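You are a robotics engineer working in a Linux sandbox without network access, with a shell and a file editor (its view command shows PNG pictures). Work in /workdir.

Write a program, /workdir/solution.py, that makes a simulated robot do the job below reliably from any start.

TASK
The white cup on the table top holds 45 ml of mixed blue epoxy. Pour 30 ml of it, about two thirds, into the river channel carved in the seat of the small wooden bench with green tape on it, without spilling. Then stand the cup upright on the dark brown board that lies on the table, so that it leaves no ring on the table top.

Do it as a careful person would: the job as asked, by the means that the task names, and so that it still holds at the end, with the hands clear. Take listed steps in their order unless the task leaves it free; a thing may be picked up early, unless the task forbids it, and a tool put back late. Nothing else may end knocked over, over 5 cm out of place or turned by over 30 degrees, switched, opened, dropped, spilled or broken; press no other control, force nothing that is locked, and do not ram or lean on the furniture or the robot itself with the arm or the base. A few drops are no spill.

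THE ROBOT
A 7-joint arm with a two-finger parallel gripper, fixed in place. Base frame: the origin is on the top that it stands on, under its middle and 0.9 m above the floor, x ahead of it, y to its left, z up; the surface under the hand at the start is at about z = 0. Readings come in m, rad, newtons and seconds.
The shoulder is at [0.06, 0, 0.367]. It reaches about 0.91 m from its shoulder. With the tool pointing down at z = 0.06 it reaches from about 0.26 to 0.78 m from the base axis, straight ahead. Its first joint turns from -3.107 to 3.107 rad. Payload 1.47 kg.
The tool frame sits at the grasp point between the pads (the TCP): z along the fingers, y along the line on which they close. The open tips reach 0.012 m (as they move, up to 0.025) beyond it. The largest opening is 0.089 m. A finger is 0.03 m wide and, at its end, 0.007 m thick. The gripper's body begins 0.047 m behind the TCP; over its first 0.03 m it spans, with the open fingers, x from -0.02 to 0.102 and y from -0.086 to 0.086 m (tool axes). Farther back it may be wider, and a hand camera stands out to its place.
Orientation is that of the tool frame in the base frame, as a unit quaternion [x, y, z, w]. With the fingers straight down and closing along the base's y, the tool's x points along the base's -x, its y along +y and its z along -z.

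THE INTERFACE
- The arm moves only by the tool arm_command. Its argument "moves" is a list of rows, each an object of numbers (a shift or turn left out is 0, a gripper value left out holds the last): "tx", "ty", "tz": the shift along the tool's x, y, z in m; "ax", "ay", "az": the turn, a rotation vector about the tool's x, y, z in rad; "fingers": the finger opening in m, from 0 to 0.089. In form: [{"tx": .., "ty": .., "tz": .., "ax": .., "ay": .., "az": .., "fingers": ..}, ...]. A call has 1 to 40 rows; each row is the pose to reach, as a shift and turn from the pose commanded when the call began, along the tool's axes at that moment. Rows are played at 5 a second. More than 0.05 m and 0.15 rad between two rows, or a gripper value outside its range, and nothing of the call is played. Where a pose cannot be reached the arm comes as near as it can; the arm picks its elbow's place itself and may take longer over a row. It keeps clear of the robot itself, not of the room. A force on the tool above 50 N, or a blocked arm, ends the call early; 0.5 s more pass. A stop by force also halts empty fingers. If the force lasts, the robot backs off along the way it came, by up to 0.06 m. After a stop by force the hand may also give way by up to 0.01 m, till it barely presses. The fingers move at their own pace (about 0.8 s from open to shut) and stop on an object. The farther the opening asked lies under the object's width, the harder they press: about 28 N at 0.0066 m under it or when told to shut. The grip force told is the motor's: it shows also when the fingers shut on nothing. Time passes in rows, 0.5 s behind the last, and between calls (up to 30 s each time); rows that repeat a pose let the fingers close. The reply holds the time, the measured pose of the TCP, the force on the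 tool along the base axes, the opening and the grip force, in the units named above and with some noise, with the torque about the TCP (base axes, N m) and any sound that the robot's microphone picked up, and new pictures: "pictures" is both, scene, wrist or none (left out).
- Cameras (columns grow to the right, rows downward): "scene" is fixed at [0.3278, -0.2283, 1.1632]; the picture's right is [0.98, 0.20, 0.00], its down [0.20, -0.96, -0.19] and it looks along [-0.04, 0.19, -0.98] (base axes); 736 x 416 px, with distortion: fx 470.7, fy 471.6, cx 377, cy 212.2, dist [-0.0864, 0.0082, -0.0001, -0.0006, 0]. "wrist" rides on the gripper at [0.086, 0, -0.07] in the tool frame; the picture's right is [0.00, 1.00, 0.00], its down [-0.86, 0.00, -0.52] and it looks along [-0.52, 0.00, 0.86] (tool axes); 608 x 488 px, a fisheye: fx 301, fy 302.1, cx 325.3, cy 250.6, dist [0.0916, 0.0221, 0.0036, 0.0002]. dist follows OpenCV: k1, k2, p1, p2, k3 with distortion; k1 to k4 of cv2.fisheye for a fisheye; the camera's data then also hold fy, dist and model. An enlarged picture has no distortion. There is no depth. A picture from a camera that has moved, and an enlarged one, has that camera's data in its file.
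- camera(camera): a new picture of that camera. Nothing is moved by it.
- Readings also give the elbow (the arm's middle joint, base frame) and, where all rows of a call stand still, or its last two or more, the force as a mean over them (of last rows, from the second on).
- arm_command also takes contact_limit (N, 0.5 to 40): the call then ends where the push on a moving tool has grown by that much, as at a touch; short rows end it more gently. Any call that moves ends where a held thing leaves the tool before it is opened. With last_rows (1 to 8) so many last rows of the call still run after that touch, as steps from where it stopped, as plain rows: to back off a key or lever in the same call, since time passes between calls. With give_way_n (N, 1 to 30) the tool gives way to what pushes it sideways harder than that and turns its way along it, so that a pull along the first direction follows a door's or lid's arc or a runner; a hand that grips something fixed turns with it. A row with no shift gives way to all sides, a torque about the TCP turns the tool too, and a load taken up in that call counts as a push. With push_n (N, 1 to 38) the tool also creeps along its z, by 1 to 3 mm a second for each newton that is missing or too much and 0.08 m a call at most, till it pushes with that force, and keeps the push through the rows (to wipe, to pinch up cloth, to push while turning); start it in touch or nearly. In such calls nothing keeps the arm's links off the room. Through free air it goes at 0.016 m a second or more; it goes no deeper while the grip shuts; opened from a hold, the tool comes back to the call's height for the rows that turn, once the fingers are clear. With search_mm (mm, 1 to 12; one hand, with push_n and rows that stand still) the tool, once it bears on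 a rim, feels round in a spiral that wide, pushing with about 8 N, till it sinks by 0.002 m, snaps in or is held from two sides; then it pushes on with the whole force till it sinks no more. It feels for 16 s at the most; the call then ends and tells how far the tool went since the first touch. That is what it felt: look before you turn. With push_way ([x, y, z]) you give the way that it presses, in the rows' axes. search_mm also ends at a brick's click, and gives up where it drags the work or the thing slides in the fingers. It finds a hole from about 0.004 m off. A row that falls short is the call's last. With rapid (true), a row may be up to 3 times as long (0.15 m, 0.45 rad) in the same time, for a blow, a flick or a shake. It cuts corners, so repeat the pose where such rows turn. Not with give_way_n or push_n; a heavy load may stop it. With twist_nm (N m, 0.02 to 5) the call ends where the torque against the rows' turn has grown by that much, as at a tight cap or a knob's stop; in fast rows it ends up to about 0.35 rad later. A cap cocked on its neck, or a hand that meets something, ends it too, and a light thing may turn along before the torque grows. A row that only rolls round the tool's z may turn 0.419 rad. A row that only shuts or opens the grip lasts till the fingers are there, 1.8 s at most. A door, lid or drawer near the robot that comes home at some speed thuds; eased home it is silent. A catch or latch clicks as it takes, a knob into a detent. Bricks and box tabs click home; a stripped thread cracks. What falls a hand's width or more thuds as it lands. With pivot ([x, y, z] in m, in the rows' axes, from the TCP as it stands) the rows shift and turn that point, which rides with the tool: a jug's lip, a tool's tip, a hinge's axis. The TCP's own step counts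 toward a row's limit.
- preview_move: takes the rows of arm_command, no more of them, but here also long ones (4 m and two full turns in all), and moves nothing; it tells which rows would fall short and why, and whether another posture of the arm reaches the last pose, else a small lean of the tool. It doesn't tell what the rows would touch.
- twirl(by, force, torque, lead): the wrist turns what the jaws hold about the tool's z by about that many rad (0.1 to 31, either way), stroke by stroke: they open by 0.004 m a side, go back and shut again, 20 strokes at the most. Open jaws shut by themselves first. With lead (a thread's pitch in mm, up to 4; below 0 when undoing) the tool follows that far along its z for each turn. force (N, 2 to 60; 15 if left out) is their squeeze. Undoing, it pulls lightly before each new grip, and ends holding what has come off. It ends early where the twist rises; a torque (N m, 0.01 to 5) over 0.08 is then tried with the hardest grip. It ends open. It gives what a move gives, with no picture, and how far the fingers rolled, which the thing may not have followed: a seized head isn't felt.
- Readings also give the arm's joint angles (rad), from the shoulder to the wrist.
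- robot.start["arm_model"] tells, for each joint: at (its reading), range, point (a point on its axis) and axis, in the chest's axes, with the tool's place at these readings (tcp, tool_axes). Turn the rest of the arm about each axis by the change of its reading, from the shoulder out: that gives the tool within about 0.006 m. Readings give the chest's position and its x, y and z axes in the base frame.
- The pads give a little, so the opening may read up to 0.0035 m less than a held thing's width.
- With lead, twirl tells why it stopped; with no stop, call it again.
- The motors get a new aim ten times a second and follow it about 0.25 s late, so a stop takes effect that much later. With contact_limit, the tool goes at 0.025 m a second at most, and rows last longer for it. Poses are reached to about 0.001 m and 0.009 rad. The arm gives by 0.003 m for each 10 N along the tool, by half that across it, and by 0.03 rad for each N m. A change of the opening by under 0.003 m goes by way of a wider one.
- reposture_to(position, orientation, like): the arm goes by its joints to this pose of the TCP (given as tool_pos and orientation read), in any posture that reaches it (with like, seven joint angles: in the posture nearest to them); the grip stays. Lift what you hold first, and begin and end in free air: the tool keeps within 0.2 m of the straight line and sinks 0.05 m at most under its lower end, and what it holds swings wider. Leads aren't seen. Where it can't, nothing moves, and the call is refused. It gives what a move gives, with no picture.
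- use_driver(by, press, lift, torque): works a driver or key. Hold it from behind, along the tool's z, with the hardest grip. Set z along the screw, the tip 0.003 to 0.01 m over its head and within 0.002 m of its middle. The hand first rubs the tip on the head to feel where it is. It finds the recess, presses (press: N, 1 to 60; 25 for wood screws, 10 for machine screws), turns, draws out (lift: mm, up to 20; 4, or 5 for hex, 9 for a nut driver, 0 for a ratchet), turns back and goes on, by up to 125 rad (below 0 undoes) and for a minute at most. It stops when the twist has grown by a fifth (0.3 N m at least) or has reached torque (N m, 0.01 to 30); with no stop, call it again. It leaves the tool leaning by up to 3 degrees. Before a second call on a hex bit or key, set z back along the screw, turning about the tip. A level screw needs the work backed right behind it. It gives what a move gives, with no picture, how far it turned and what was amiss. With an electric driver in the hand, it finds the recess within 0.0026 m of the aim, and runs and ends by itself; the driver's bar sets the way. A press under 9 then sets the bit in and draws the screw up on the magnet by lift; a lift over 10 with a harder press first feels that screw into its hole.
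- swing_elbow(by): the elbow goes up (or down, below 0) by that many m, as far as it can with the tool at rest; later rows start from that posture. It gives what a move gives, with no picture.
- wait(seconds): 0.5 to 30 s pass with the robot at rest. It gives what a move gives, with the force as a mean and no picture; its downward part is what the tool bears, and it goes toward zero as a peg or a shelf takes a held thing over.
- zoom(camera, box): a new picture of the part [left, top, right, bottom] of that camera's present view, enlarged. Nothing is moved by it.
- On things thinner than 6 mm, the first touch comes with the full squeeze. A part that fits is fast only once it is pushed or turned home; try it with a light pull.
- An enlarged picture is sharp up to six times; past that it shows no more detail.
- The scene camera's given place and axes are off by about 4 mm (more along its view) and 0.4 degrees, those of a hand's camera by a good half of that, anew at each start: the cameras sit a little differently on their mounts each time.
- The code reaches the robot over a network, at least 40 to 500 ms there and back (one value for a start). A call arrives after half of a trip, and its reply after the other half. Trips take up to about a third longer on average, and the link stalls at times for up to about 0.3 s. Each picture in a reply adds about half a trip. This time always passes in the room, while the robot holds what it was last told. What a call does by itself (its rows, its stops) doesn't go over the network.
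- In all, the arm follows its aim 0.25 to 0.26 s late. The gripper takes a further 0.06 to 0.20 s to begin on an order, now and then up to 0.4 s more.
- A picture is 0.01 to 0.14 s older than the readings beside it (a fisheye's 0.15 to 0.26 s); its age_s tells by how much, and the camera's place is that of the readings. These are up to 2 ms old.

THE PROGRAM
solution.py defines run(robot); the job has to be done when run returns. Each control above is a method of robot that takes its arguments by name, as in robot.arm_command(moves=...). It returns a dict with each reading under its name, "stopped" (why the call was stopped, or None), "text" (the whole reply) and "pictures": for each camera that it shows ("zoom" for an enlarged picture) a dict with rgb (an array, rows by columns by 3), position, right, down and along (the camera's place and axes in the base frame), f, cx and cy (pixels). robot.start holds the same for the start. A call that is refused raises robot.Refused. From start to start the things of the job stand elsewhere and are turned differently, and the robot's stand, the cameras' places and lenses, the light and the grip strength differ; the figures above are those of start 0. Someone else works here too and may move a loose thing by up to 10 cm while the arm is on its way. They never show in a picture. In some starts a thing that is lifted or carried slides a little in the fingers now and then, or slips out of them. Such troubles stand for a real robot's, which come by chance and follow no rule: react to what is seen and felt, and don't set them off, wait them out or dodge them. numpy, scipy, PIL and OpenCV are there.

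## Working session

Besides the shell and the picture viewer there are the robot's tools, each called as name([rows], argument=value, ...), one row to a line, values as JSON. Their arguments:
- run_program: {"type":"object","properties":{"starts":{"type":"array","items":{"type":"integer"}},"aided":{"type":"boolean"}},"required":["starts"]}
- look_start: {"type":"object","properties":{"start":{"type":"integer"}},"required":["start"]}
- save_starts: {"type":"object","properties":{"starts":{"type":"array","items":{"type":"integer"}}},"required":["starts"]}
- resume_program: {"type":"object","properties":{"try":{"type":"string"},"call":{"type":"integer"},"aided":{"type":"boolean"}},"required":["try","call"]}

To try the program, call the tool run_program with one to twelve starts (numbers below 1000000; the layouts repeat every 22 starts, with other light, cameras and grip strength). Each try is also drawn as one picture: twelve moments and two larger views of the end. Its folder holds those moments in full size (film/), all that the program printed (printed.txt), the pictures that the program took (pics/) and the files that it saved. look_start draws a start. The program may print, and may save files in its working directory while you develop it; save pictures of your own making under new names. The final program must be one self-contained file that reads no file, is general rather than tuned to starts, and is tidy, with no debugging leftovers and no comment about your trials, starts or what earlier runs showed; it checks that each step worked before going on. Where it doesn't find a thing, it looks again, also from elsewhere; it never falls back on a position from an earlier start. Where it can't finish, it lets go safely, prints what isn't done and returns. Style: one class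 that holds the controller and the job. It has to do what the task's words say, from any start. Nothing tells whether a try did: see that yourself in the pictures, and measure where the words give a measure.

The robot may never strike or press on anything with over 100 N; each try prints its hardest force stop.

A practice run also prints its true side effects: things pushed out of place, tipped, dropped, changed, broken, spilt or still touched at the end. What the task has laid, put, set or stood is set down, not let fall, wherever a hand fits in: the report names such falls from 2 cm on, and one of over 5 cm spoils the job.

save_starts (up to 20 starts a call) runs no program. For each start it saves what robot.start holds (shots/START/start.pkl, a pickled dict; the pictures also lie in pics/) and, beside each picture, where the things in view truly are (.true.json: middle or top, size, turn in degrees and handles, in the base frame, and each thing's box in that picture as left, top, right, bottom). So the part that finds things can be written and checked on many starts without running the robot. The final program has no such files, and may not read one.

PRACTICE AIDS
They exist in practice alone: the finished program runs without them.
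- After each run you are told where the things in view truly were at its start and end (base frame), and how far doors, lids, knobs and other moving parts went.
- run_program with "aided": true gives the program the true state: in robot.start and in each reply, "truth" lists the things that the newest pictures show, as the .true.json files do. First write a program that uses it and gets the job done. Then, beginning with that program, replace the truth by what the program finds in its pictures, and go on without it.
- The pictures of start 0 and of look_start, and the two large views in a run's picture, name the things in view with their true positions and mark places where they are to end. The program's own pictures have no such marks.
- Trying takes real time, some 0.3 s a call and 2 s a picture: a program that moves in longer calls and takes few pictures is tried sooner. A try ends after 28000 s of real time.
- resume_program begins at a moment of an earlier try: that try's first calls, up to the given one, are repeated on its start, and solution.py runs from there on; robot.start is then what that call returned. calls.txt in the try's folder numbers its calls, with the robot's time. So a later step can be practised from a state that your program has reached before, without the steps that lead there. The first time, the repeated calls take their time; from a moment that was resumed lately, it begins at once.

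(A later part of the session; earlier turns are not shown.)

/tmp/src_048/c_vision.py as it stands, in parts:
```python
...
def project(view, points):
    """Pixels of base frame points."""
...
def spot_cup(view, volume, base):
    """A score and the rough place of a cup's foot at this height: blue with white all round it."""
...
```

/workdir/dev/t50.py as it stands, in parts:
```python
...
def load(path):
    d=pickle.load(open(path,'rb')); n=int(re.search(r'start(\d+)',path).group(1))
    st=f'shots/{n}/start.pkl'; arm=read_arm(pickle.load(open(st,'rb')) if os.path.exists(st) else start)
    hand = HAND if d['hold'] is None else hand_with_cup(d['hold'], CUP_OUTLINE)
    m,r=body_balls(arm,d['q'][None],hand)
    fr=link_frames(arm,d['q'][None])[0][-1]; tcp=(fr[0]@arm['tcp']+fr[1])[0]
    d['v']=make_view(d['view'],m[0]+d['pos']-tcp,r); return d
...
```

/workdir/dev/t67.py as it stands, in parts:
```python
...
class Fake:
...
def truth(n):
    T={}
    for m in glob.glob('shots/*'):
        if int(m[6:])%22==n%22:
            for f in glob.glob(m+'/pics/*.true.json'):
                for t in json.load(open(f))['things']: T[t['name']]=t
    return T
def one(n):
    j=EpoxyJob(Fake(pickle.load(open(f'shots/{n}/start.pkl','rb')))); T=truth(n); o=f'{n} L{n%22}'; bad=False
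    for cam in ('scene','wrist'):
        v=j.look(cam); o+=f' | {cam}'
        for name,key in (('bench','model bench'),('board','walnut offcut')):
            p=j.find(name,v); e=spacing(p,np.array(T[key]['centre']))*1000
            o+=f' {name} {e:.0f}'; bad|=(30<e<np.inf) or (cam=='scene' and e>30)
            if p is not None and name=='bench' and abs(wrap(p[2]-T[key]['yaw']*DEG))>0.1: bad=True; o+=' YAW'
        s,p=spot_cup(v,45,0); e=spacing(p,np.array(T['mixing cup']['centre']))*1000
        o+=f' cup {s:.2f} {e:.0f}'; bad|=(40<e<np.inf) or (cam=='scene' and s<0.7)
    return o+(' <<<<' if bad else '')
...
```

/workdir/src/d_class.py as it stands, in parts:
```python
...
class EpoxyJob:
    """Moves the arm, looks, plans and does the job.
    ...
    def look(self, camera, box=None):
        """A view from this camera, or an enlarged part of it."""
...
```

```bash
cd /workdir; cat src/f_job.py src/e_plan.py
```

```text
    # ------------------------------------------------------------ taking the cup

    def go_above_cup(self):
        """Bring the hand above the cup in a posture that suits the whole job. Gives the plan."""
        for plan in self.plan_grasps():
            positions, orientations = leave_path(hold_at(plan["pitch"]), self.cup[None],
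                                                 np.array([plan["facing"]]))
            try:
                self.read(self.robot.reposture_to(
                    position=positions[0, -1].tolist(), like=plan["above"].tolist(),
                    orientation=Rotation.from_matrix(orientations[0, -1]).as_quat().tolist()))
            except self.robot.Refused:
                continue
            if not self.reply["stopped"] and abs(self.joints - plan["above"]).max() < 0.5:
                return plan
        raise RuntimeError("found no way to take the cup")

    def take_cup(self):
        self.lost.add("cup")
        self.survey("cup", "bench", "board")
        plan = self.go_above_cup()
        hold, facing = hold_at(plan["pitch"]), np.array([plan["facing"]])
        planned = self.cup
        self.lost.add("cup")
        self.look_round("cup", "bench", "board")
        if "cup" in self.lost:
            self.doubt("cup")
        if spacing(self.cup, planned) > 0.04:
            raise RuntimeError("the cup is not where it was")
        path = backward(leave_path(hold, self.cup[None], facing))
        if self.follow(self.joints, path, HAND, self.cup)[1][0] > plan["cost"] + 0.8:
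            self.rejected.append(plan["above"])
            raise RuntimeError("the way down to the cup is too tight")
        self.move((path[0][0, :-4], path[1][0, :-4]))

        planned, self.cup = self.cup, self.centre_cup()
        if spacing(self.cup, planned) > 0.025:
            raise RuntimeError("the cup has been moved")
        path = backward(leave_path(hold, self.cup[None], facing))
        self.move((path[0][0, -4:], path[1][0, -4:]), stride=0.005, contact_limit=4)
        self.close_on_cup(hold, facing[0])

        self.move(self.foot_over(self.cup, 0.02), stride=0.006)
        self.move(self.foot_over(self.cup, CARRY_HEIGHT - self.cup[2]), stride=0.03)

    def close_on_cup(self, hold, facing):
        """With the open fingers round the cup: set them true, and grip it lightly."""
        self.hold = hold
        try:
            self.gauge_cup()
            self.cup = np.r_[self.cup_pose()[0][:2], self.cup[2]]
        finally:
            self.hold = None
        self.move(tool_for(hold, self.cup, about_z(facing)), stride=0.003)
        self.grip(SHUT)
        self.hold, self.on_board = hold, False
        self.check_grip()

    def foot_over(self, spot, height):
        """The pose that brings the cup's foot to this height over a spot, without a turn."""
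        return self.position + spot + height * UP - self.cup_pose()[0], self.orientation

    # ------------------------------------------------------------ pouring

    def excess(self):
        return self.volume - (FULL_ML - POUR_ML)

    def carry(self, foot, facing, lean=(0, 0, 0)):
        self.move(carry_path(self.hold, self.arm["points"][0], *self.carrying(),
                             foot[None], np.array([facing]), lean), stride=0.03)

    def go_over_bench(self):
        """Carry the cup to where it can be tipped over the channel; gives that way to pour."""
        self.gauge_cup()
        self.survey("bench")
        options = self.pour_options(self.joints, self.hold, *self.carrying())
        if not options:
            self.stand_cup()
            raise RuntimeError("the channel is out of reach with this grip")
        option = next((option for option in options[:4] if self.places_after(option, self.hold)),
                      options[0])
        planned = self.bench
        self.carry(option["foot"], option["facing"])
        self.look_round("bench")
        if spacing(self.bench, planned) > 0.025:
            raise RuntimeError("the bench has been moved")
        return option

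    def measure_content(self):
        """Hold the cup truly upright and read what is in it, if enough of the epoxy shows."""
        for _ in range(3):
            self.pause(2)
            view = self.gauge_cup()
            foot, attitude = self.cup_pose()
            if attitude[2, 2] > np.cos(1.5 * DEG):
                close = self.look_closer(view, foot + ring(0.04, pool_of(self.volume)[0]))
                reading, count = fit_pool(close, foot, attitude, self.oval(), self.volume)
                if count >= 50:
                    # The tilt tells as much as the reading, unless the two are far apart.
                    self.volume = reading - np.clip((reading - self.volume) / 2, -2.5, 2.5)
                return
            self.move(tool_for(self.hold, foot, about_z(self.carrying()[1])), swing=0.05)

    def tilt(self, option, start, end, swing):
        """Tip the cup from one tilt to another, with its lip over the channel all the way."""
        target = on_thing(self.bench, along_channel(option["share"])[0], SEAT_HEIGHT)
        self.move(tilt_path(self.hold, target[None], np.array([option["way"]]),
                            np.array([option["facing"]]), np.linspace(start, end, 8)[1:]),
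                  stride=0.02, swing=swing)

    def pour_once(self, option, deepest):
        """Tip the cup by stages, minding the channel and how the cup sits, and right it again."""
        self.gauge_cup()
        self.tilt(option, 0, AIM_TILT, 0.08)
        self.recheck("bench", self.look_past_cup())
        tilt, onset = AIM_TILT, tilt_for(self.volume) - 4 * DEG
        for goal, swing, dwell in ((onset, 0.05, 0.5), (deepest - 2 * DEG, 0.005, 1),
                                   (deepest, 0.005, DWELL)):
            before, self.volume = self.volume, min(self.volume, left_at(goal))
            self.tilt(option, tilt, goal, swing)
            self.pause(dwell)
            self.look_past_cup()
            tilt, self.volume = goal, min(before, left_at(np.arccos(self.cup_pose()[1][2, 2])))
        self.tilt(option, tilt, DRIP_TILT, 0.05)
        self.pause(1.5)
        self.tilt(option, DRIP_TILT, 0, 0.08)

    def pour(self):
        """Pour to the tilt that leaves a third in the cup, measure, and pour again if need be."""
        option = self.go_over_bench()
        if self.volume < FULL_ML:
            self.measure_content()
        deepest = tilt_for(FULL_ML - POUR_ML + SHORT_ML)
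        for _ in range(4):
            if self.excess() < TOLERANCE_ML:
                self.poured = True
                return
            self.pour_once(option, deepest)
            expected = self.volume
            self.measure_content()
            # Where more is left than the tilt should leave, the next pour goes that much deeper.
            lag = tilt_for(expected) - tilt_for(self.volume)
            deepest = min(deepest + np.clip(0.7 * lag, 0, 2 * DEG), LAST_TILT)
        raise RuntimeError("the pour did not come to its measure")

    # ------------------------------------------------------------ setting the cup down

    def stand_cup(self):
        """Stand the cup on the board, let go, and see that it stands there."""
        self.survey("board")
        options = self.place_options(self.joints, self.hold, *self.carrying())
        if not options:
            self.carry_back()
            raise RuntimeError("found no way to the board")
        over, planned = options[0]["foot"], self.board
        self.carry(over, options[0]["facing"], lean_for(self.hold))
        self.look_round("board")
        if spacing(self.board, planned) > 0.025:
            raise RuntimeError("the board has been moved")
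        for height in (0.045, 0.02):
            self.move(self.foot_over(along_board(self.board, over), height), stride=0.03)
            self.recheck("board", self.look_past_cup())
        self.set_down(along_board(self.board, over))
        self.move((self.position + 0.1 * UP, self.orientation))
        self.cup = self.centre_cup()
        self.recheck("board", self.look("wrist"))
        self.withdraw()
        if box_distance(self.cup, self.board, BOARD_HALF, 1) > 0.004 - FOOT_RADIUS:
            raise RuntimeError("the cup is not wholly on the board")
        self.on_board = True

    def set_down(self, spot):
        """Lower the cup until the spot stops it, open, and draw the fingers back."""
        self.move(self.foot_over(spot, 0.012), stride=0.005)
        for _ in range(4):
            self.try_move(self.foot_over(spot, -0.006), stride=0.0015, contact_limit=1)
            before = self.hold
            self.look_past_cup()
            foot, attitude = self.cup_pose()
            gap = foot[2] - FOOT_RADIUS * np.hypot(*attitude[:2, 2]) - spot[2]
            if gap < 0.0035 and (gap > -0.0035 or self.hold is before):
                self.cup, self.hold = np.r_[foot[:2], spot[2]], None
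                self.grip(OPEN)
                self.move(self.drawn_back(), stride=0.01)
                return
            self.check_grip()
        raise RuntimeError("the cup found no footing")

    def carry_back(self):
        """Carry the cup to above the place where it was taken from."""
        facings = np.arange(0, 360, 15) * DEG
        costs = self.standing_costs(self.joints, self.hold, *self.carrying(),
                                    np.tile(self.cup, (len(facings), 1)), facings)
        if not np.isfinite(costs.min()):
            raise RuntimeError("found no way back with the cup")
        self.carry(np.r_[self.cup[:2], CARRY_HEIGHT], facings[costs.argmin()], lean_for(self.hold))

    def put_back(self):
        """Stand the cup where it was taken from."""
        self.carry_back()
        self.move(self.foot_over(self.cup, 0.04), stride=0.03)
        self.look_past_cup()
        self.set_down(self.cup)
        self.withdraw()

    def drawn_back(self):
        """The pose with the open fingers drawn back from round the cup."""
        return self.position - STANDOFF * self.orientation[:, 2], self.orientation

    def withdraw(self):
        rise = max(CLEAR_HEIGHT - self.position[2], 0)
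        self.try_move((self.position + rise * UP, self.orientation))

    # ------------------------------------------------------------ the whole job

    def attempt(self, step):
        """Do a step, and recover if it fails. Gives the trouble, or None."""
        try:
            step()
            return None
        except (RuntimeError, LookupError, self.robot.Refused) as trouble:
            print(f"Trouble: {trouble}.")
            for remedy in (self.right_cup, self.clear_hand):
                with suppress(RuntimeError, self.robot.Refused):
                    remedy()
            return trouble

    def right_cup(self):
        """Bring a held cup upright at the carrying height."""
        if self.hold is not None:
            foot, attitude = self.cup_pose()
            mouth = foot + CUP_HEIGHT * attitude[:, 2]
            upright = about_z(self.carrying()[1])
            self.move(tool_for(self.hold, np.r_[mouth[:2], CARRY_HEIGHT], upright),
                      stride=0.02, swing=0.06)
            self.pause(1)

    def clear_hand(self):
        """Open an empty hand and draw it back and up."""
        if self.hold is None:
            self.grip(OPEN)
            if self.position[2] < CLEAR_HEIGHT - 0.01 and self.orientation[2, 2] < 0:
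                self.try_move(self.drawn_back(), stride=0.01)
            self.withdraw()

    def finish(self):
        """Do what is left of the job."""
        if self.hold is None:
            self.take_cup()
        if not self.poured:
            self.pour()
        self.stand_cup()

    def run(self):
        troubles = []
        while len(troubles) < 10:
            trouble = self.attempt(self.finish)
            troubles.append(str(trouble))
            repeats = troubles.count(str(trouble))
            if trouble is None or isinstance(trouble, LookupError) or repeats > 3:
                break
            if repeats == (3 if self.poured else 2) and self.hold is not None:
                # The next attempt then begins with a fresh grip.
                self.attempt(self.put_back if self.poured else self.stand_cup)
        for step in (self.stand_cup, self.put_back, self.put_back):
            if self.hold is not None:
                self.attempt(step)
        self.report()

    def report(self):
        gone = FULL_ML - self.volume
        if self.poured and abs(gone - POUR_ML) < 2 * TOLERANCE_ML:
            print(f"Poured about {gone:.0f} ml into the channel.")
        else:
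            print(f"Not done: {POUR_ML:.0f} ml were to be poured; "
                  f"about {gone:.0f} ml have left the cup.")
        if self.on_board:
            print("The cup stands on the board.")
        elif self.hold is None:
            print("Not done: the cup is not on the board.")
        else:
            print("Not done: found no safe place to let go of the cup.")


def run(robot):
    EpoxyJob(robot).run()

    # ------------------------------------------------------------ planning

    def posture_cost(self, joints, hand, cup_place=None):
        """How tight these postures are against limits and things; infinite where they touch."""
        middles, radii = body_balls(self.arm, joints, hand)
        owner = np.r_[self.arm["owner"], np.full(len(hand), 6)]
        moving, link, far = owner > 0, (owner > 0) & (owner < 6), (owner > 3)

        def gap(distance, part):
            return (distance(middles[:, part]) - radii[part]).min(1)

        def apart(first, second):
            distance = np.linalg.norm(middles[:, first, None] - middles[:, None, second], axis=-1)
            return (distance - radii[first, None] - radii[second]).min((1, 2))

        def bench(points):
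            if self.bench is None:
                return np.ones(points.shape[:-1])
            return box_distance(points, self.bench, SEAT_HALF + 0.003, SEAT_HEIGHT + 0.003)

        def cup(points):
            return post_distance(points, cup_place, RIM_RADIUS, 0, cup_place[2] + CUP_HEIGHT + 0.01)

        def stand(points):
            return np.minimum.reduce([box_distance(points, *PLATE),
                                      post_distance(points, MAST, 0.03, 0, 0.8),
                                      post_distance(points, MAST, 0.08, 0.78, 0.95)])

        def clutter(points):
            cells = np.moveaxis((points - ROOM_CORNER) / ROOM_CELL, -1, 0)
            return ndimage.map_coordinates(self.clutter, cells, order=1, mode="nearest")

        links, table = gap(bench, link), gap(lambda p: p[..., 2] - BOARD_HEIGHT, link)
        if cup_place is not None:
            links = np.minimum(links, gap(cup, link))
        fingers = gap(bench, owner == 6)
        bare = (owner == 6) & (np.arange(len(owner)) < len(self.arm["owner"]) + len(HAND))
        itself = np.minimum.reduce([gap(stand, moving), apart(far, owner < 2),
                                    apart(bare, (owner > 1) & (owner < 5))])
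        lowest, highest = self.arm["limits"].T
        limit = np.minimum(joints - lowest, highest - joints).min(1)
        bend = joints[:, 3] - STRAIGHT_ELBOW
        loose = gap(clutter, link | bare)
        leeway = np.minimum.reduce([(np.minimum(links, table) - 0.012) / 0.01,
                                    (fingers - 0.008) / 0.005, itself / 0.008,
                                    (limit - 0.04) / 0.12, (bend - 0.08) / 0.08])
        cost = (4 * shortfall(links, 0.07) + 0.3 * shortfall(links, 0.17)
                + 2 * shortfall(fingers, 0.035) + 2 * shortfall(itself, 0.04)
                + 1.5 * shortfall(limit, 0.35) + shortfall(bend, 0.6)
                + shortfall(loose, 0.03) + 2 * shortfall(table, 0.045) + 2 * shortfall(leeway, 1))
        return np.where(leeway > 0, cost, np.inf)

    def follow(self, joints, path, hand, cup_place=None):
        """Play candidate paths on the arm's model. Gives the last postures and each path's cost."""
        count, length = path[0].shape[:2]
        joints = np.array(np.broadcast_to(joints, (count, 7)))
        worst, travel = np.zeros(count), np.zeros(count)
        for step in range(length):
            alive = np.flatnonzero(np.isfinite(worst))
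            if not len(alive):
                break
            moved, pose = joints[alive], (path[0][alive, step], path[1][alive, step])
            for _ in range(4):
                motion, error = step_toward(self.arm, moved, *pose)
                moved = moved + motion
            stride = abs(moved - joints[alive]).max(1)
            cost = self.posture_cost(moved, hand, cup_place) + 4 * np.maximum(stride - 0.35, 0)
            worst[alive] = np.maximum(worst[alive], np.where(error < 0.002, cost, np.inf))
            travel[alive] += stride
            joints[alive] = moved
        return joints, worst + 0.05 * travel

    def grasp_options(self):
        """Ways to take the cup, the best for each pitch first, with the postures that they need."""
        shoulder = self.arm["points"][0]
        foot = self.cup
        bearing = np.arctan2(*(foot - shoulder)[1::-1])
        seeds = np.array([(bearing - swing / 2, 0.5, swing, 1.8, roll, flex, 0)
                          for swing in (-1, 0, 1)
                          for roll, flex in ((0, -0.3), (-1.6, 0.9), (1.6, 0.9), (-1.3, -0.8),
                                             (1.3, -0.8), (0, 1.5))])
        facing = np.repeat(bearing + np.arange(-180, 180, 15) * DEG, len(seeds))
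        feet = np.tile(foot, (len(facing), 1))
        options = []
        for pitch in PITCHES:
            hold = hold_at(pitch)
            leave = leave_path(hold, feet, facing)
            joints = np.tile(seeds, (len(facing) // len(seeds), 1))
            for _ in range(40):
                motion, error = step_toward(self.arm, joints, leave[0][:, 0], leave[1][:, 0], 1e-3)
                joints = wrap(joints + motion)
            good = np.flatnonzero(error < 0.001)
            above, going = self.follow(joints[good], (leave[0][good], leave[1][good]), HAND, foot)
            heights = np.linspace(foot[2] + 0.02, CARRY_HEIGHT, 6)
            lift = lift_path(hold, feet[good], facing[good], heights)
            lifted, lifting = self.follow(joints[good], lift, hand_with_cup(hold))
            change = above - self.joints
            coming = np.max([self.posture_cost(self.joints + share * change, HAND, foot)
                             for share in np.linspace(0.15, 0.85, 6)], 0)
            costs = (going + 0.5 * lifting + 8 * (pitch - PITCHES[0]) + 0.2 * np.minimum(coming, 10)
                     + 0.01 * abs(change).sum(1)
                     + 3 * sum(abs(above - posture).max(1) < 0.4 for posture in self.rejected))
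            options += [{"cost": cost, "pitch": pitch, "facing": face, "above": a, "lifted": b}
                        for cost, face, a, b in zip(costs, facing[good], above, lifted)
                        if np.isfinite(cost)]
        distinct = []
        for option in sorted(options, key=lambda option: option["cost"]):
            peers = [other for other in distinct if other["pitch"] == option["pitch"]]
            if all(abs(option["lifted"] - other["lifted"]).max() > 0.35 for other in peers):
                distinct.append({**option, "rank": len(peers)})
        return sorted(distinct, key=lambda option: option["rank"])

    def pour_options(self, joints, hold, foot, facing, coarse=False):
        """Ways to pour from this carrying pose, best first."""
        shares = ((0.2, 0.35, 0.52, 0.7) if coarse else
                  (0.14, 0.2, 0.28, 0.36, 0.44, 0.52, 0.62, 0.72, 0.8))
        share, way, side = (a.ravel() for a in np.meshgrid(
            shares, np.arange(0, 360, 20 if coarse else 10) * DEG, (-POUR_SIDE, POUR_SIDE)))
        local, run = along_channel(share)
        target = on_thing(self.bench, local, SEAT_HEIGHT)
        way = way + self.bench[2] + run
        tilt = tilt_path(hold, target, way, way - side, np.linspace(0, LAST_TILT, 8))
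        wrists = tilt[0] - WRIST_LENGTH * tilt[1][..., 2] - self.arm["points"][0]
        near = np.flatnonzero(np.linalg.norm(wrists, axis=-1).max(1) < WRIST_REACH)
        share, way, side, run, target = (a[near] for a in (share, way, side, run, target))
        over = target - RIM_RADIUS * heading(way) + (CARRY_HEIGHT - SEAT_HEIGHT) * UP
        hand = hand_with_cup(hold)
        carry = carry_path(hold, self.arm["points"][0], foot, facing, over, way - side)
        upright, carrying = self.follow(joints, carry, hand)
        good = np.flatnonzero(np.isfinite(carrying))
        costs = np.full(len(near), np.inf)
        costs[good] = carrying[good] + self.follow(
            upright[good], (tilt[0][near[good]], tilt[1][near[good]]), hand)[1]
        costs += 3 * (share - 0.48) ** 2 + 0.25 * np.sin(way - self.bench[2] - run) ** 2
        return [{"cost": costs[i], "share": share[i], "way": way[i], "facing": way[i] - side[i],
                 "foot": over[i], "upright": upright[i]}
                for i in np.argsort(costs)[:12] if np.isfinite(costs[i])]

    def standing_costs(self, joints, hold, foot, facing, spots, to_facings):
        """The cost of carrying the cup to each spot, standing it there and leaving it."""
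        over, lean = spots * (1, 1, 0) + CARRY_HEIGHT * UP, lean_for(hold)
        steep = tool_for(hold, 0, turn(lean))
        heights = np.linspace(CARRY_HEIGHT, spots[0, 2] - 0.004, 7)
        down = join(carry_path(hold, self.arm["points"][0], foot, facing, over, to_facings, lean),
                    lift_path(steep, spots, to_facings, heights))
        standing, costs = self.follow(joints, down, hand_with_cup(hold))
        good = np.flatnonzero(np.isfinite(costs))
        costs[good] += 0.5 * self.follow(
            standing[good], leave_path(steep, spots[good], to_facings[good]), HAND)[1]
        return costs

    def place_options(self, joints, hold, foot, facing, coarse=False):
        """Ways to stand the cup on the board from this carrying pose, best first."""
        along, to_facing = (a.ravel() for a in np.meshgrid(
            np.linspace(-0.14, 0.14, 5 if coarse else 15), np.arange(0, 360, 15) * DEG))
        spots = on_thing(self.board, np.stack([along, 0 * along], -1), BOARD_HEIGHT)
        over = spots + (CARRY_HEIGHT - BOARD_HEIGHT) * UP
        costs = (self.standing_costs(joints, hold, foot, facing, spots, to_facing)
                 + 30 * along ** 2 + 0.3 * np.cos(to_facing - self.board[2]) ** 2)
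        return [{"cost": costs[i], "facing": to_facing[i], "foot": over[i]}
                for i in np.argsort(costs)[:12] if np.isfinite(costs[i])]

    def places_after(self, pour, hold):
        """Ways to stand the cup on the board after this way to pour."""
        return self.place_options(pour["upright"], hold, pour["foot"], pour["facing"], coarse=True)

    def plan_grasps(self):
        """Grasps from which the pour and the setting down can follow, best first."""
        plans = []
        for grasp in self.grasp_options()[:30]:
            best = min((plan["total"] for plan in plans), default=np.inf)
            if grasp["rank"] >= 2 and best < 2.5 or grasp["rank"] >= 4 and plans:
                break
            hold, foot = hold_at(grasp["pitch"]), np.r_[self.cup[:2], CARRY_HEIGHT]
            joints, facing = grasp["lifted"], grasp["facing"]
            if self.poured:
                pours = [{"cost": 0, "upright": joints, "foot": foot, "facing": facing}]
            else:
                pours = self.pour_options(joints, hold, foot, facing, coarse=True)
            for pour in pours[:2]:
                places = self.places_after(pour, hold)
                if places:
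                    total = grasp["cost"] + pour["cost"] + places[0]["cost"]
                    plans.append({**grasp, "total": total})
                    break
        return sorted(plans, key=lambda plan: plan["total"])
```

```bash
cd /workdir; cat src/c_fine.py; export OMP_NUM_THREADS=1 OPENBLAS_NUM_THREADS=1; time python dev/t67.py 1019 > /tmp/t67b.txt; cat /tmp/t67b.txt
```

```text
# ---------------------------------------------------------------- fitting outlines

def best_mix(response, step, patterns, amounts):
    """The mix of patterns of offsets that collects most response across an outline.

    `response` has a row for each point of the outline and a column for each offset. Also gives
    each point's column for that mix. What the outline leaves open stays near zero.
    """
    mixes = np.stack(np.meshgrid(*amounts), -1).reshape(-1, len(amounts))
    middle, scores = response.shape[1] // 2, -100 * np.linalg.norm(mixes, axis=1)
    for row, pattern in zip(response, patterns / step):
        scores += row.take(np.rint(mixes @ pattern).astype(int) + middle, mode="clip")
    mix = mixes[scores.argmax()]
    return mix, np.clip(np.rint(patterns @ mix / step).astype(int) + middle, 0, 2 * middle)


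def fit_outline(view, place, points, normals, heights, respond):
    """Move a guessed place until an outline lies on its edges in the picture.

    Gives the place, and for each point of the outline whether it is in sight and on an edge.
    """
    step, lever = 0.0005, 0.15
    local = points[:, None] + normals[:, None] * steps(0.05, step)[:, None]
    rows = np.arange(len(points))
    for reach, cell in ((0.024, 0.002), (0.004, 0.0005)):
        across = on_thing(place, local, heights[:, None])
        seen = ndimage.minimum_filter1d(visible(view, across), 13)
        response = respond(sample(view, blur(view["log"], 0.6), across)) * seen
        turning = (points[:, 0] * normals[:, 1] - points[:, 1] * normals[:, 0]) / lever
        mix, columns = best_mix(ndimage.gaussian_filter1d(response, 0.7 * cell / step), step,
                                np.column_stack([normals, turning]),
                                (steps(reach, cell), steps(reach, cell), steps(0.7 * reach, cell)))
        place = np.r_[on_thing(place, mix[:2], 0)[:2], place[2] + mix[2] / lever]
    return place, seen[rows, columns], ndimage.maximum_filter1d(response, 7)[rows, columns] > 0.45


def sides(profiles, width):
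    """The mean of so many samples on the inner side of each offset, and on its outer side."""
    means = ndimage.uniform_filter1d(profiles, width, 1)
    return np.roll(means, width // 2 + 1, 1), np.roll(means, -(width // 2 + 1), 1)


def fit_bench(view, place, least):
    """The bench's place from the edges of its seat and channel; None unless so many points fit."""
    points, normals = outline(SEAT_HALF)
    count = len(points)
    line, run = along_channel(np.linspace(0.08, 0.92, 35))
    for side in (-1, 1):
        outward = heading(run + side * np.pi / 2)[:, :2]
        points = np.vstack([points, line + CHANNEL_HALF * outward])
        normals = np.vstack([normals, outward])

    def respond(log):
        inner, outer = sides(log[:count], 5)
        change = np.linalg.norm(inner - outer, axis=-1)
        seat = change / (change + 0.12) * ramp(inner[..., 0] - inner[..., 2], 0.12, 0.22)
        inner, outer = sides(log[count:], 13)
        paler = (outer - inner).mean(-1).clip(0)
        channel = paler / (paler + 0.1) * ramp(outer[..., 0] - outer[..., 2], 0.12, 0.22)
        return np.vstack([seat, channel])

    heights = np.full(len(points), SEAT_HEIGHT)
    place, seen, found = fit_outline(view, place, points, normals, heights, respond)
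    seat, channel = (found[part].sum() / max(seen[part].sum(), least / 2)
                     for part in (slice(count), slice(count, None)))
    return place if seat > 0.5 and channel > 0.7 and found.sum() >= least else None


def fit_board(view, place, least):
    """The board's place from its outline on the table or floor; None unless so many points fit."""
    points, normals = outline(BOARD_HALF)
    to_eye = rotate(about_z(-place[2]), view["position"] - on_thing(place, points, 0))
    heights = np.where((to_eye[:, :2] * normals).sum(1) > 0, 0.001, BOARD_HEIGHT)

    def respond(log):
        inner, outer = sides(log, 5)
        paler = (outer - inner)[..., 2].clip(0)
        inner, outer = sides(log[..., 0] - log[..., 2], 13)
        browner = (inner - outer).clip(0)
        edge = np.maximum(paler / (paler + 0.25), browner / (browner + 0.22))
        return edge * ramp(browner, 0.04, 0.14)

    place, seen, found = fit_outline(view, place, points, normals, heights, respond)
    return place if found.sum() >= max(0.65 * seen.sum(), least) else None


def camera_error(view, position, orientation):
    """A score, and how far off its given place the open fingers show the hand's camera to be."""
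    points, normals = [], []
    for side in (-1, 1):
        corners = position + FINGER_EDGE * (1, side, 1) @ orientation.T
        for begin, end in zip(corners, corners[1:]):
            points.append(np.linspace(begin, end, 11)[1:-1])
            normals.append(side * np.cross(points[-1] - view["position"], end - begin))
    points, normals = np.vstack(points), unit(np.vstack(normals))
    light, step, error = blur(view["log"], 0.7).max(-1), 0.0001, np.zeros(3)
    for reach, cell in ((0.012, 0.001), (0.0016, 0.0002)):
        across = (points - error)[:, None] + normals[:, None] * steps(0.018, step)[:, None]
        inner, outer = sides(sample(view, light, across), 9)
        paler = (outer - inner).clip(0)
        response = paler / (paler + 0.7) * (1 - ramp(inner, np.log(60), np.log(110)))
        mix, columns = best_mix(ndimage.gaussian_filter1d(response, 0.7 * cell / step), step,
                                -normals, [steps(reach, cell)] * 3)
        error = error + mix
    return response[np.arange(len(points)), columns].mean(), error @ orientation


def trace_ring(view, middle, attitude, radius, reach, slack, respond):
    """Lines of sight to a nearly round edge, within reach of a middle and slack of a radius."""
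    angles = np.arange(120) * 3 * DEG
    ways = heading(angles) @ attitude.T
    patterns = np.stack([np.cos(angles), np.sin(angles), 1 + 0 * angles, np.cos(2 * angles)], 1)
    step = 0.0001
    offsets = steps(min(reach + 1.5 * slack + 0.01, 0.9 * radius), step)
    for shift, cell, widen in ((reach, 0.0008, 3), (0.0012, 0.0003, 1)):
        across = middle + ways[:, None] * (radius + offsets)[:, None]
        response = respond(across)
        mix, columns = best_mix(ndimage.gaussian_filter1d(response, widen), step, patterns, (
            steps(shift, cell), steps(shift, cell), steps(slack, cell), steps(slack / 2, cell)))
        middle = middle + attitude[:, :2] @ mix[:2]
    near = np.where(abs(np.arange(len(offsets)) - columns[:, None]) <= 7, response, 0)
    rows = np.flatnonzero(near.max(1) > 0.4)
    return unit(across[rows, near[rows].argmax(1)] - view["position"])


def trace_pool(view, middle, attitude, radius, reach, slack):
    """Lines of sight to the edge of the epoxy, where blue gives way to the paler wall."""
    log = blur(view["log"], 0.7)

    def respond(across):
        red, _, blue = np.moveaxis(sample(view, log, across), -1, 0)
        rise = ndimage.gaussian_filter1d(ndimage.grey_opening(red, (1, 15)), 1.2, order=1).clip(0)
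        blueness = ndimage.maximum_filter1d(blue - red, 13)
        return (rise / (rise + 0.05) * ramp(np.roll(blueness, 8, 1), 0.4, 0.6)
                * (1 - ramp(np.roll(blueness, -11, 1), 0.5, 0.7)))

    return trace_ring(view, middle, attitude, radius, reach, slack, respond)


def trace_rim(view, middle, attitude, reach, slack):
    """Lines of sight to the rim's outer edge, known by the white, stepped lip just inside it."""
    log = blur(view["log"], 0.8)

    def respond(across):
        profiles = sample(view, log, across)
        slopes = ndimage.gaussian_filter1d(profiles, 1.5, 1, order=1)
        changes = np.stack([abs(slopes).mean(-1), np.ptp(slopes, axis=-1)], -1)
        edges, (rows, columns) = changes / (changes + (0.01, 0.005)), np.indices(across.shape[:2])
        outward, sights = across[:, 1] - across[:, 0], across - view["position"]
        step = np.linalg.norm(outward[0])
        slant = (sights * outward[:, None] / step).sum(-1) / -(sights @ attitude[:, 2])

        def inside(values, inset, depth):
            shifted = np.rint(columns - (inset + depth * slant) / step).astype(int)
            return values[rows, shifted.clip(0, columns.max())]

        darker = inside(profiles, *RIM_WALL)[..., 2] - inside(profiles, *RIM_TOP).min(-1)
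        return (sum(inside(edges @ weights, *at) for at, weights in zip(RIM_RINGS, RIM_WEIGHTS))
                - ramp(darker, 0.5, 1.1))

    return trace_ring(view, middle, attitude, RIM_RADIUS, reach, slack, respond)


def trace_ridge(view, mouth, attitude):
    """Lines of sight to the ridge inside the cup, which shows as a pale line beside a dark one."""
    light, middle = blur(view["log"], 0.6).mean(-1), mouth - RIDGE_DEPTH * attitude[:, 2]
    sights = middle + ring(RIDGE_RADIUS, 0, 120) @ attitude.T - view["position"]
    in_sight = through_mouth(view["position"], sights, mouth, attitude, 0.011)

    def respond(across):
        profiles = ndimage.gaussian_filter1d(sample(view, light, across), 0.7, 0, mode="wrap")
        crest = abs(ndimage.gaussian_filter1d(profiles, 6, order=3, truncate=5))
        return crest / (crest + 0.00005) * in_sight[:, None]

    return trace_ring(view, middle, attitude, RIDGE_RADIUS, 0.005, 0.002, respond)


def on_plane(eye, sights, point, normal):
    """Where lines of sight meet a plane, from that point of it."""
    return eye - point + sights * ((point - eye) @ normal / (sights @ normal))[:, None]


def settle(misfit, guess, scale, scatter):
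    """The values that make most misfits small against the scatter, and which misfits then are."""
    for loss in ("soft_l1", "cauchy"):
        guess = least_squares(misfit, guess, loss=loss, f_scale=scatter, x_scale=scale, gtol=None).x
    return guess, abs(misfit(guess)) < 2.5 * scatter


def fit_circle(eye, sights, middle, radius, least):
    """The shift that lays a level circle on lines of sight; None unless so many of them fit."""
    def misfit(shift):
        return off_circle(eye, sights, middle + np.r_[shift, 0], np.eye(3), radius, 0)

    if len(sights) < least:
        return None
    shift, close = settle(misfit, np.zeros(2), 0.001, 0.0008)
    return np.r_[shift, 0] if close.sum() >= least else None


def through_mouth(eye, sights, mouth, attitude, margin):
    """Which lines of sight pass into the cup, by this margin inside its rim."""
    crossings = on_plane(eye, sights, mouth, attitude[:, 2])
    return np.linalg.norm(crossings, axis=1) < RIM_RADIUS - margin


def off_circle(eye, sights, middle, attitude, radius, oval):
    """How far lines of sight miss a circle round the cup, which is narrower along y by `oval`."""
    flat = on_plane(eye, sights, middle, attitude[:, 2]) @ attitude
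    return np.hypot(flat[:, 0], flat[:, 1] / (1 - oval)) - radius


def fit_cup(view, mouth, attitude, oval, reaches):
    """How many rim points fit, and the cup's mouth and attitude, sought within each reach in turn.

    The rim alone gives a first pose, from which the faint ridge can be told. How deep the ridge
    seems to lie depends on the light, so that is fitted as well.
    """
    def misfit(x):
        turned = attitude @ turn(np.r_[x[3:5], 0])
        inner = mouth + x[:3] - (RIDGE_DEPTH + x[5]) * turned[:, 2]
        return np.r_[off_circle(eye, rim, mouth + x[:3], turned, RIM_RADIUS, oval),
                     0.5 * off_circle(eye, ridge, inner, turned, RIDGE_RADIUS, oval), 0.1 * x[5]]

    eye = view["position"]
    for reach in reaches:
        rim = trace_rim(view, mouth, attitude, reach, max(0.6 * reach, 0.003))
        if len(rim) < 40:
            return 0, mouth, attitude
        ridge = trace_ridge(view, mouth, attitude) if reach == reaches[-1] else np.zeros((0, 3))
        x, close = settle(misfit, np.zeros(6), np.repeat((0.001, 0.003), 3), 0.00025)
        if abs(x[3:5]).max() > 0.35:
            return 0, mouth, attitude
        mouth, attitude = mouth + x[:3], attitude @ turn(np.r_[x[3:5], 0])
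    return close[:len(rim)].sum(), mouth, attitude


def track_cup(view, tcp, foot, attitude, oval):
    """The cup's foot and attitude, where it was or slid toward the finger tips; None if unclear."""
    near, far = (0.003, 0.002), (0.012, 0.005, 0.003, 0.002)
    best = (75, None, None)
    for forward, down, reaches in ((0, 0, near), (0, 0, far), (0.01, 0.003, far),
                                   (0.018, 0.009, far), (-0.008, 0, far), (0, 0.018, far)):
        guess = foot + attitude @ (forward, 0, CUP_HEIGHT - down)
        count, mouth, turned = fit_cup(view, guess, attitude, oval, reaches)
        # What seems a rim below the fingers can only be the ridge.
        if count > best[0] and (mouth - tcp) @ turned[:, 2] > 0:
            best = count, mouth - CUP_HEIGHT * turned[:, 2], turned
        if best[0] > 105:
            break
    return None if best[1] is None else best[1:]


def fit_pool(view, foot, attitude, oval, volume):
    """The content of the upright cup from the epoxy's seeming size, and how many points fit."""
    def misfit(x):
        level, radius = pool_of(x[2])
        middle = foot + attitude @ np.r_[x[:2], level]
        return off_circle(eye, sights, middle, attitude, radius, oval)

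    eye, mouth = view["position"], foot + CUP_HEIGHT * attitude[:, 2]
    level, radius = pool_of(volume)
    sights = trace_pool(view, foot + level * attitude[:, 2], attitude, radius, 0.008, 0.006)
    sights = sights[through_mouth(eye, sights, mouth, attitude, 0.0045)]
    if len(sights) < 20:
        return volume, 0
    x, close = settle(misfit, np.r_[0, 0, volume], (0.001, 0.001, 3), 0.00015)
    return x[2], close.sum()
1019 L7 | scene bench 5 board 7 cup 1.00 9 | wrist bench inf board 1 cup 0.99 2
1020 L8 | scene bench 5 board 4 cup 1.00 7 | wrist bench 5 board 2 cup 0.96 2
1021 L9 | scene bench 12 board 10 cup 0.99 14 | wrist bench inf board 4 cup 0.97 7
1022 L10 | scene bench 4 board 2 cup 0.45 inf | wrist bench 2 board 1 cup 0.98 2 <<<<
1023 L11 | scene bench 4 board 5 cup 1.00 5 | wrist bench 1 board 4 cup 0.45 inf
1024 L12 | scene bench 12 board 16 cup 0.97 18 | wrist bench inf board 2 cup 1.00 3
1025 L13 | scene bench 2 board 5 cup 0.99 3 | wrist bench inf board 2 cup 1.00 1
1026 L14 | scene bench 4 board 12 cup 1.00 10 | wrist bench 2 board 2 cup 0.45 inf
1027 L15 | scene bench 5 board 11 cup 0.96 7 | wrist bench inf board 4 cup 0.91 4
1028 L16 | scene bench 5 board 7 cup 0.93 8 | wrist bench inf board 3 cup 0.45 inf
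1029 L17 | scene bench 5 board 9 cup 0.99 8 | wrist bench 4 board 2 cup 1.00 5
1030 L18 | scene bench 2 board 1 cup 1.00 1 | wrist bench 1 board inf cup 0.45 inf
1031 L19 | scene bench inf board 10 cup 1.00 12 | wrist bench 1 board 5 cup 0.47 8 <<<<
1032 L20 | scene bench 8 board 8 cup 1.00 7 | wrist bench 4 board 1 cup 0.45 inf
1033 L21 | scene bench 0 board 2 cup 1.00 2 | wrist bench 2 board 7 cup 0.45 inf
1034 L0 | scene bench inf board inf cup 0.99 4 | wrist bench 1 board 1 cup 0.99 2 <<<<
1035 L1 | scene bench 4 board 4 cup 1.00 4 | wrist bench 3 board 3 cup 0.99 2
1036 L2 | scene bench 9 board 8 cup 0.97 8 | wrist bench inf board inf cup 0.45 inf
1037 L3 | scene bench 8 board 8 cup 1.00 7 | wrist bench 1 board inf cup 0.45 inf
1038 L4 | scene bench 9 board 12 cup 1.00 9 | wrist bench inf board 1 cup 0.45 inf
1039 L5 | scene bench 8 board 8 cup 0.98 8 | wrist bench inf board inf cup 0.45 inf
1040 L6 | scene bench 7 board 6 cup 0.93 10 | wrist bench 2 board inf cup 0.68 18
1041 L7 | scene bench 1 board 3 cup 0.45 inf | wrist bench 3 board 5 cup 1.00 4 <<<<
1042 L8 | scene bench 9 board 9 cup 1.00 9 | wrist bench inf board 3 cup 0.45 inf
1043 L9 | scene bench 6 board 5 cup 0.95 8 | wrist bench inf board 2 cup 0.45 inf
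1044 L10 | scene bench 10 board 11 cup 1.00 10 | wrist bench 4 board 5 cup 0.45 inf
1045 L11 | scene bench inf board inf cup 0.66 10 | wrist bench inf board 1 cup 0.45 inf <<<<
1046 L12 | scene bench 4 board 4 cup 1.00 5 | wrist bench 2 board 4 cup 1.00 3
1047 L13 | scene bench 15 board 10 cup 0.99 14 | wrist bench inf board 4 cup 1.00 3
1048 L14 | scene bench 15 board 14 cup 1.00 14 | wrist bench 3 board 2 cup 1.00 2
1049 L15 | scene bench inf board 3 cup 0.96 3 | wrist bench inf board 5 cup 0.92 5 <<<<
1050 L16 | scene bench 8 board 12 cup 1.00 7 | wrist bench 1 board 3 cup 0.45 inf
1051 L17 | scene bench inf board 8 cup 0.91 11 | wrist bench 3 board 4 cup 1.00 3 <<<<
1052 L18 | scene bench 8 board 8 cup 0.99 12 | wrist bench 3 board inf cup 0.45 inf
1053 L19 | scene bench 14 board 9 cup 1.00 8 | wrist bench 5 board 3 cup 0.99 3
1054 L20 | scene bench 10 board 13 cup 1.00 11 | wrist bench 3 board 3 cup 0.45 inf
1055 L21 | scene bench 5 board 7 cup 0.99 9 | wrist bench inf board 4 cup 0.45 inf
1056 L0 | scene bench inf board 4 cup 0.75 13 | wrist bench 2 board 3 cup 0.45 inf <<<<
1057 L1 | scene bench inf board 3 cup 0.99 4 | wrist bench 2 board 4 cup 0.56 21 <<<<
1058 L2 | scene bench 0 board 1 cup 0.67 16 | wrist bench inf board inf cup 0.45 inf <<<<
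real	0m48.601s
user	1m32.023s
sys	0m1.234s
```

```bash
cd /workdir; cat > dev/t68.py <<'E'
import sys; sys.path.insert(0,'dev'); sys.path.insert(0,'.')
from t67 import *
cam=sys.argv[2]; tiles=[]
for n in map(int,sys.argv[3:]):
    j=EpoxyJob(Fake(pickle.load(open(f'shots/{n}/start.pkl','rb')))); T=truth(n); v=j.look(cam)
    c=np.array(T['mixing cup']['centre']); p=project(v,c).astype(int)
    r=45 if cam=='scene' else 70
    im=np.pad(v['rgb'],((200,200),(200,200),(0,0))); cl=np.pad(v['clear'],200)
    x,y=np.clip(p,-100,[v['rgb'].shape[1]+100,v['rgb'].shape[0]+100])+200
    t=cv2.resize(im[y-r:y+r,x-r:x+r],(270,270),interpolation=cv2.INTER_CUBIC).copy()
    m=cv2.resize(cl[y-r:y+r,x-r:x+r],(270,270))>0.5
    cs,_=cv2.findContours((~m).astype(np.uint8),cv2.RETR_LIST,cv2.CHAIN_APPROX_NONE); cv2.drawContours(t,cs,-1,(255,0,0),1)
    cv2.putText(t,f'{n} {spot_cup(v,45,0)[0]:.2f}',(4,18),0,0.6,(255,0,255),2); tiles.append(t)
while len(tiles)%6: tiles.append(0*tiles[0])
cv2.imwrite(sys.argv[1],np.vstack([np.hstack(tiles[i:i+6]) for i in range(0,len(tiles),6)])[...,::-1])
E
export OMP_NUM_THREADS=1 OPENBLAS_NUM_THREADS=1; python dev/t68.py out/cupmiss.png scene 8 30 39 139 1007 1009 1014 1015 1017 1022 1041 2 14 27 29 1006 1008 1010 1013 1045 1056 1058 0 1
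```

```text
(no output)
```

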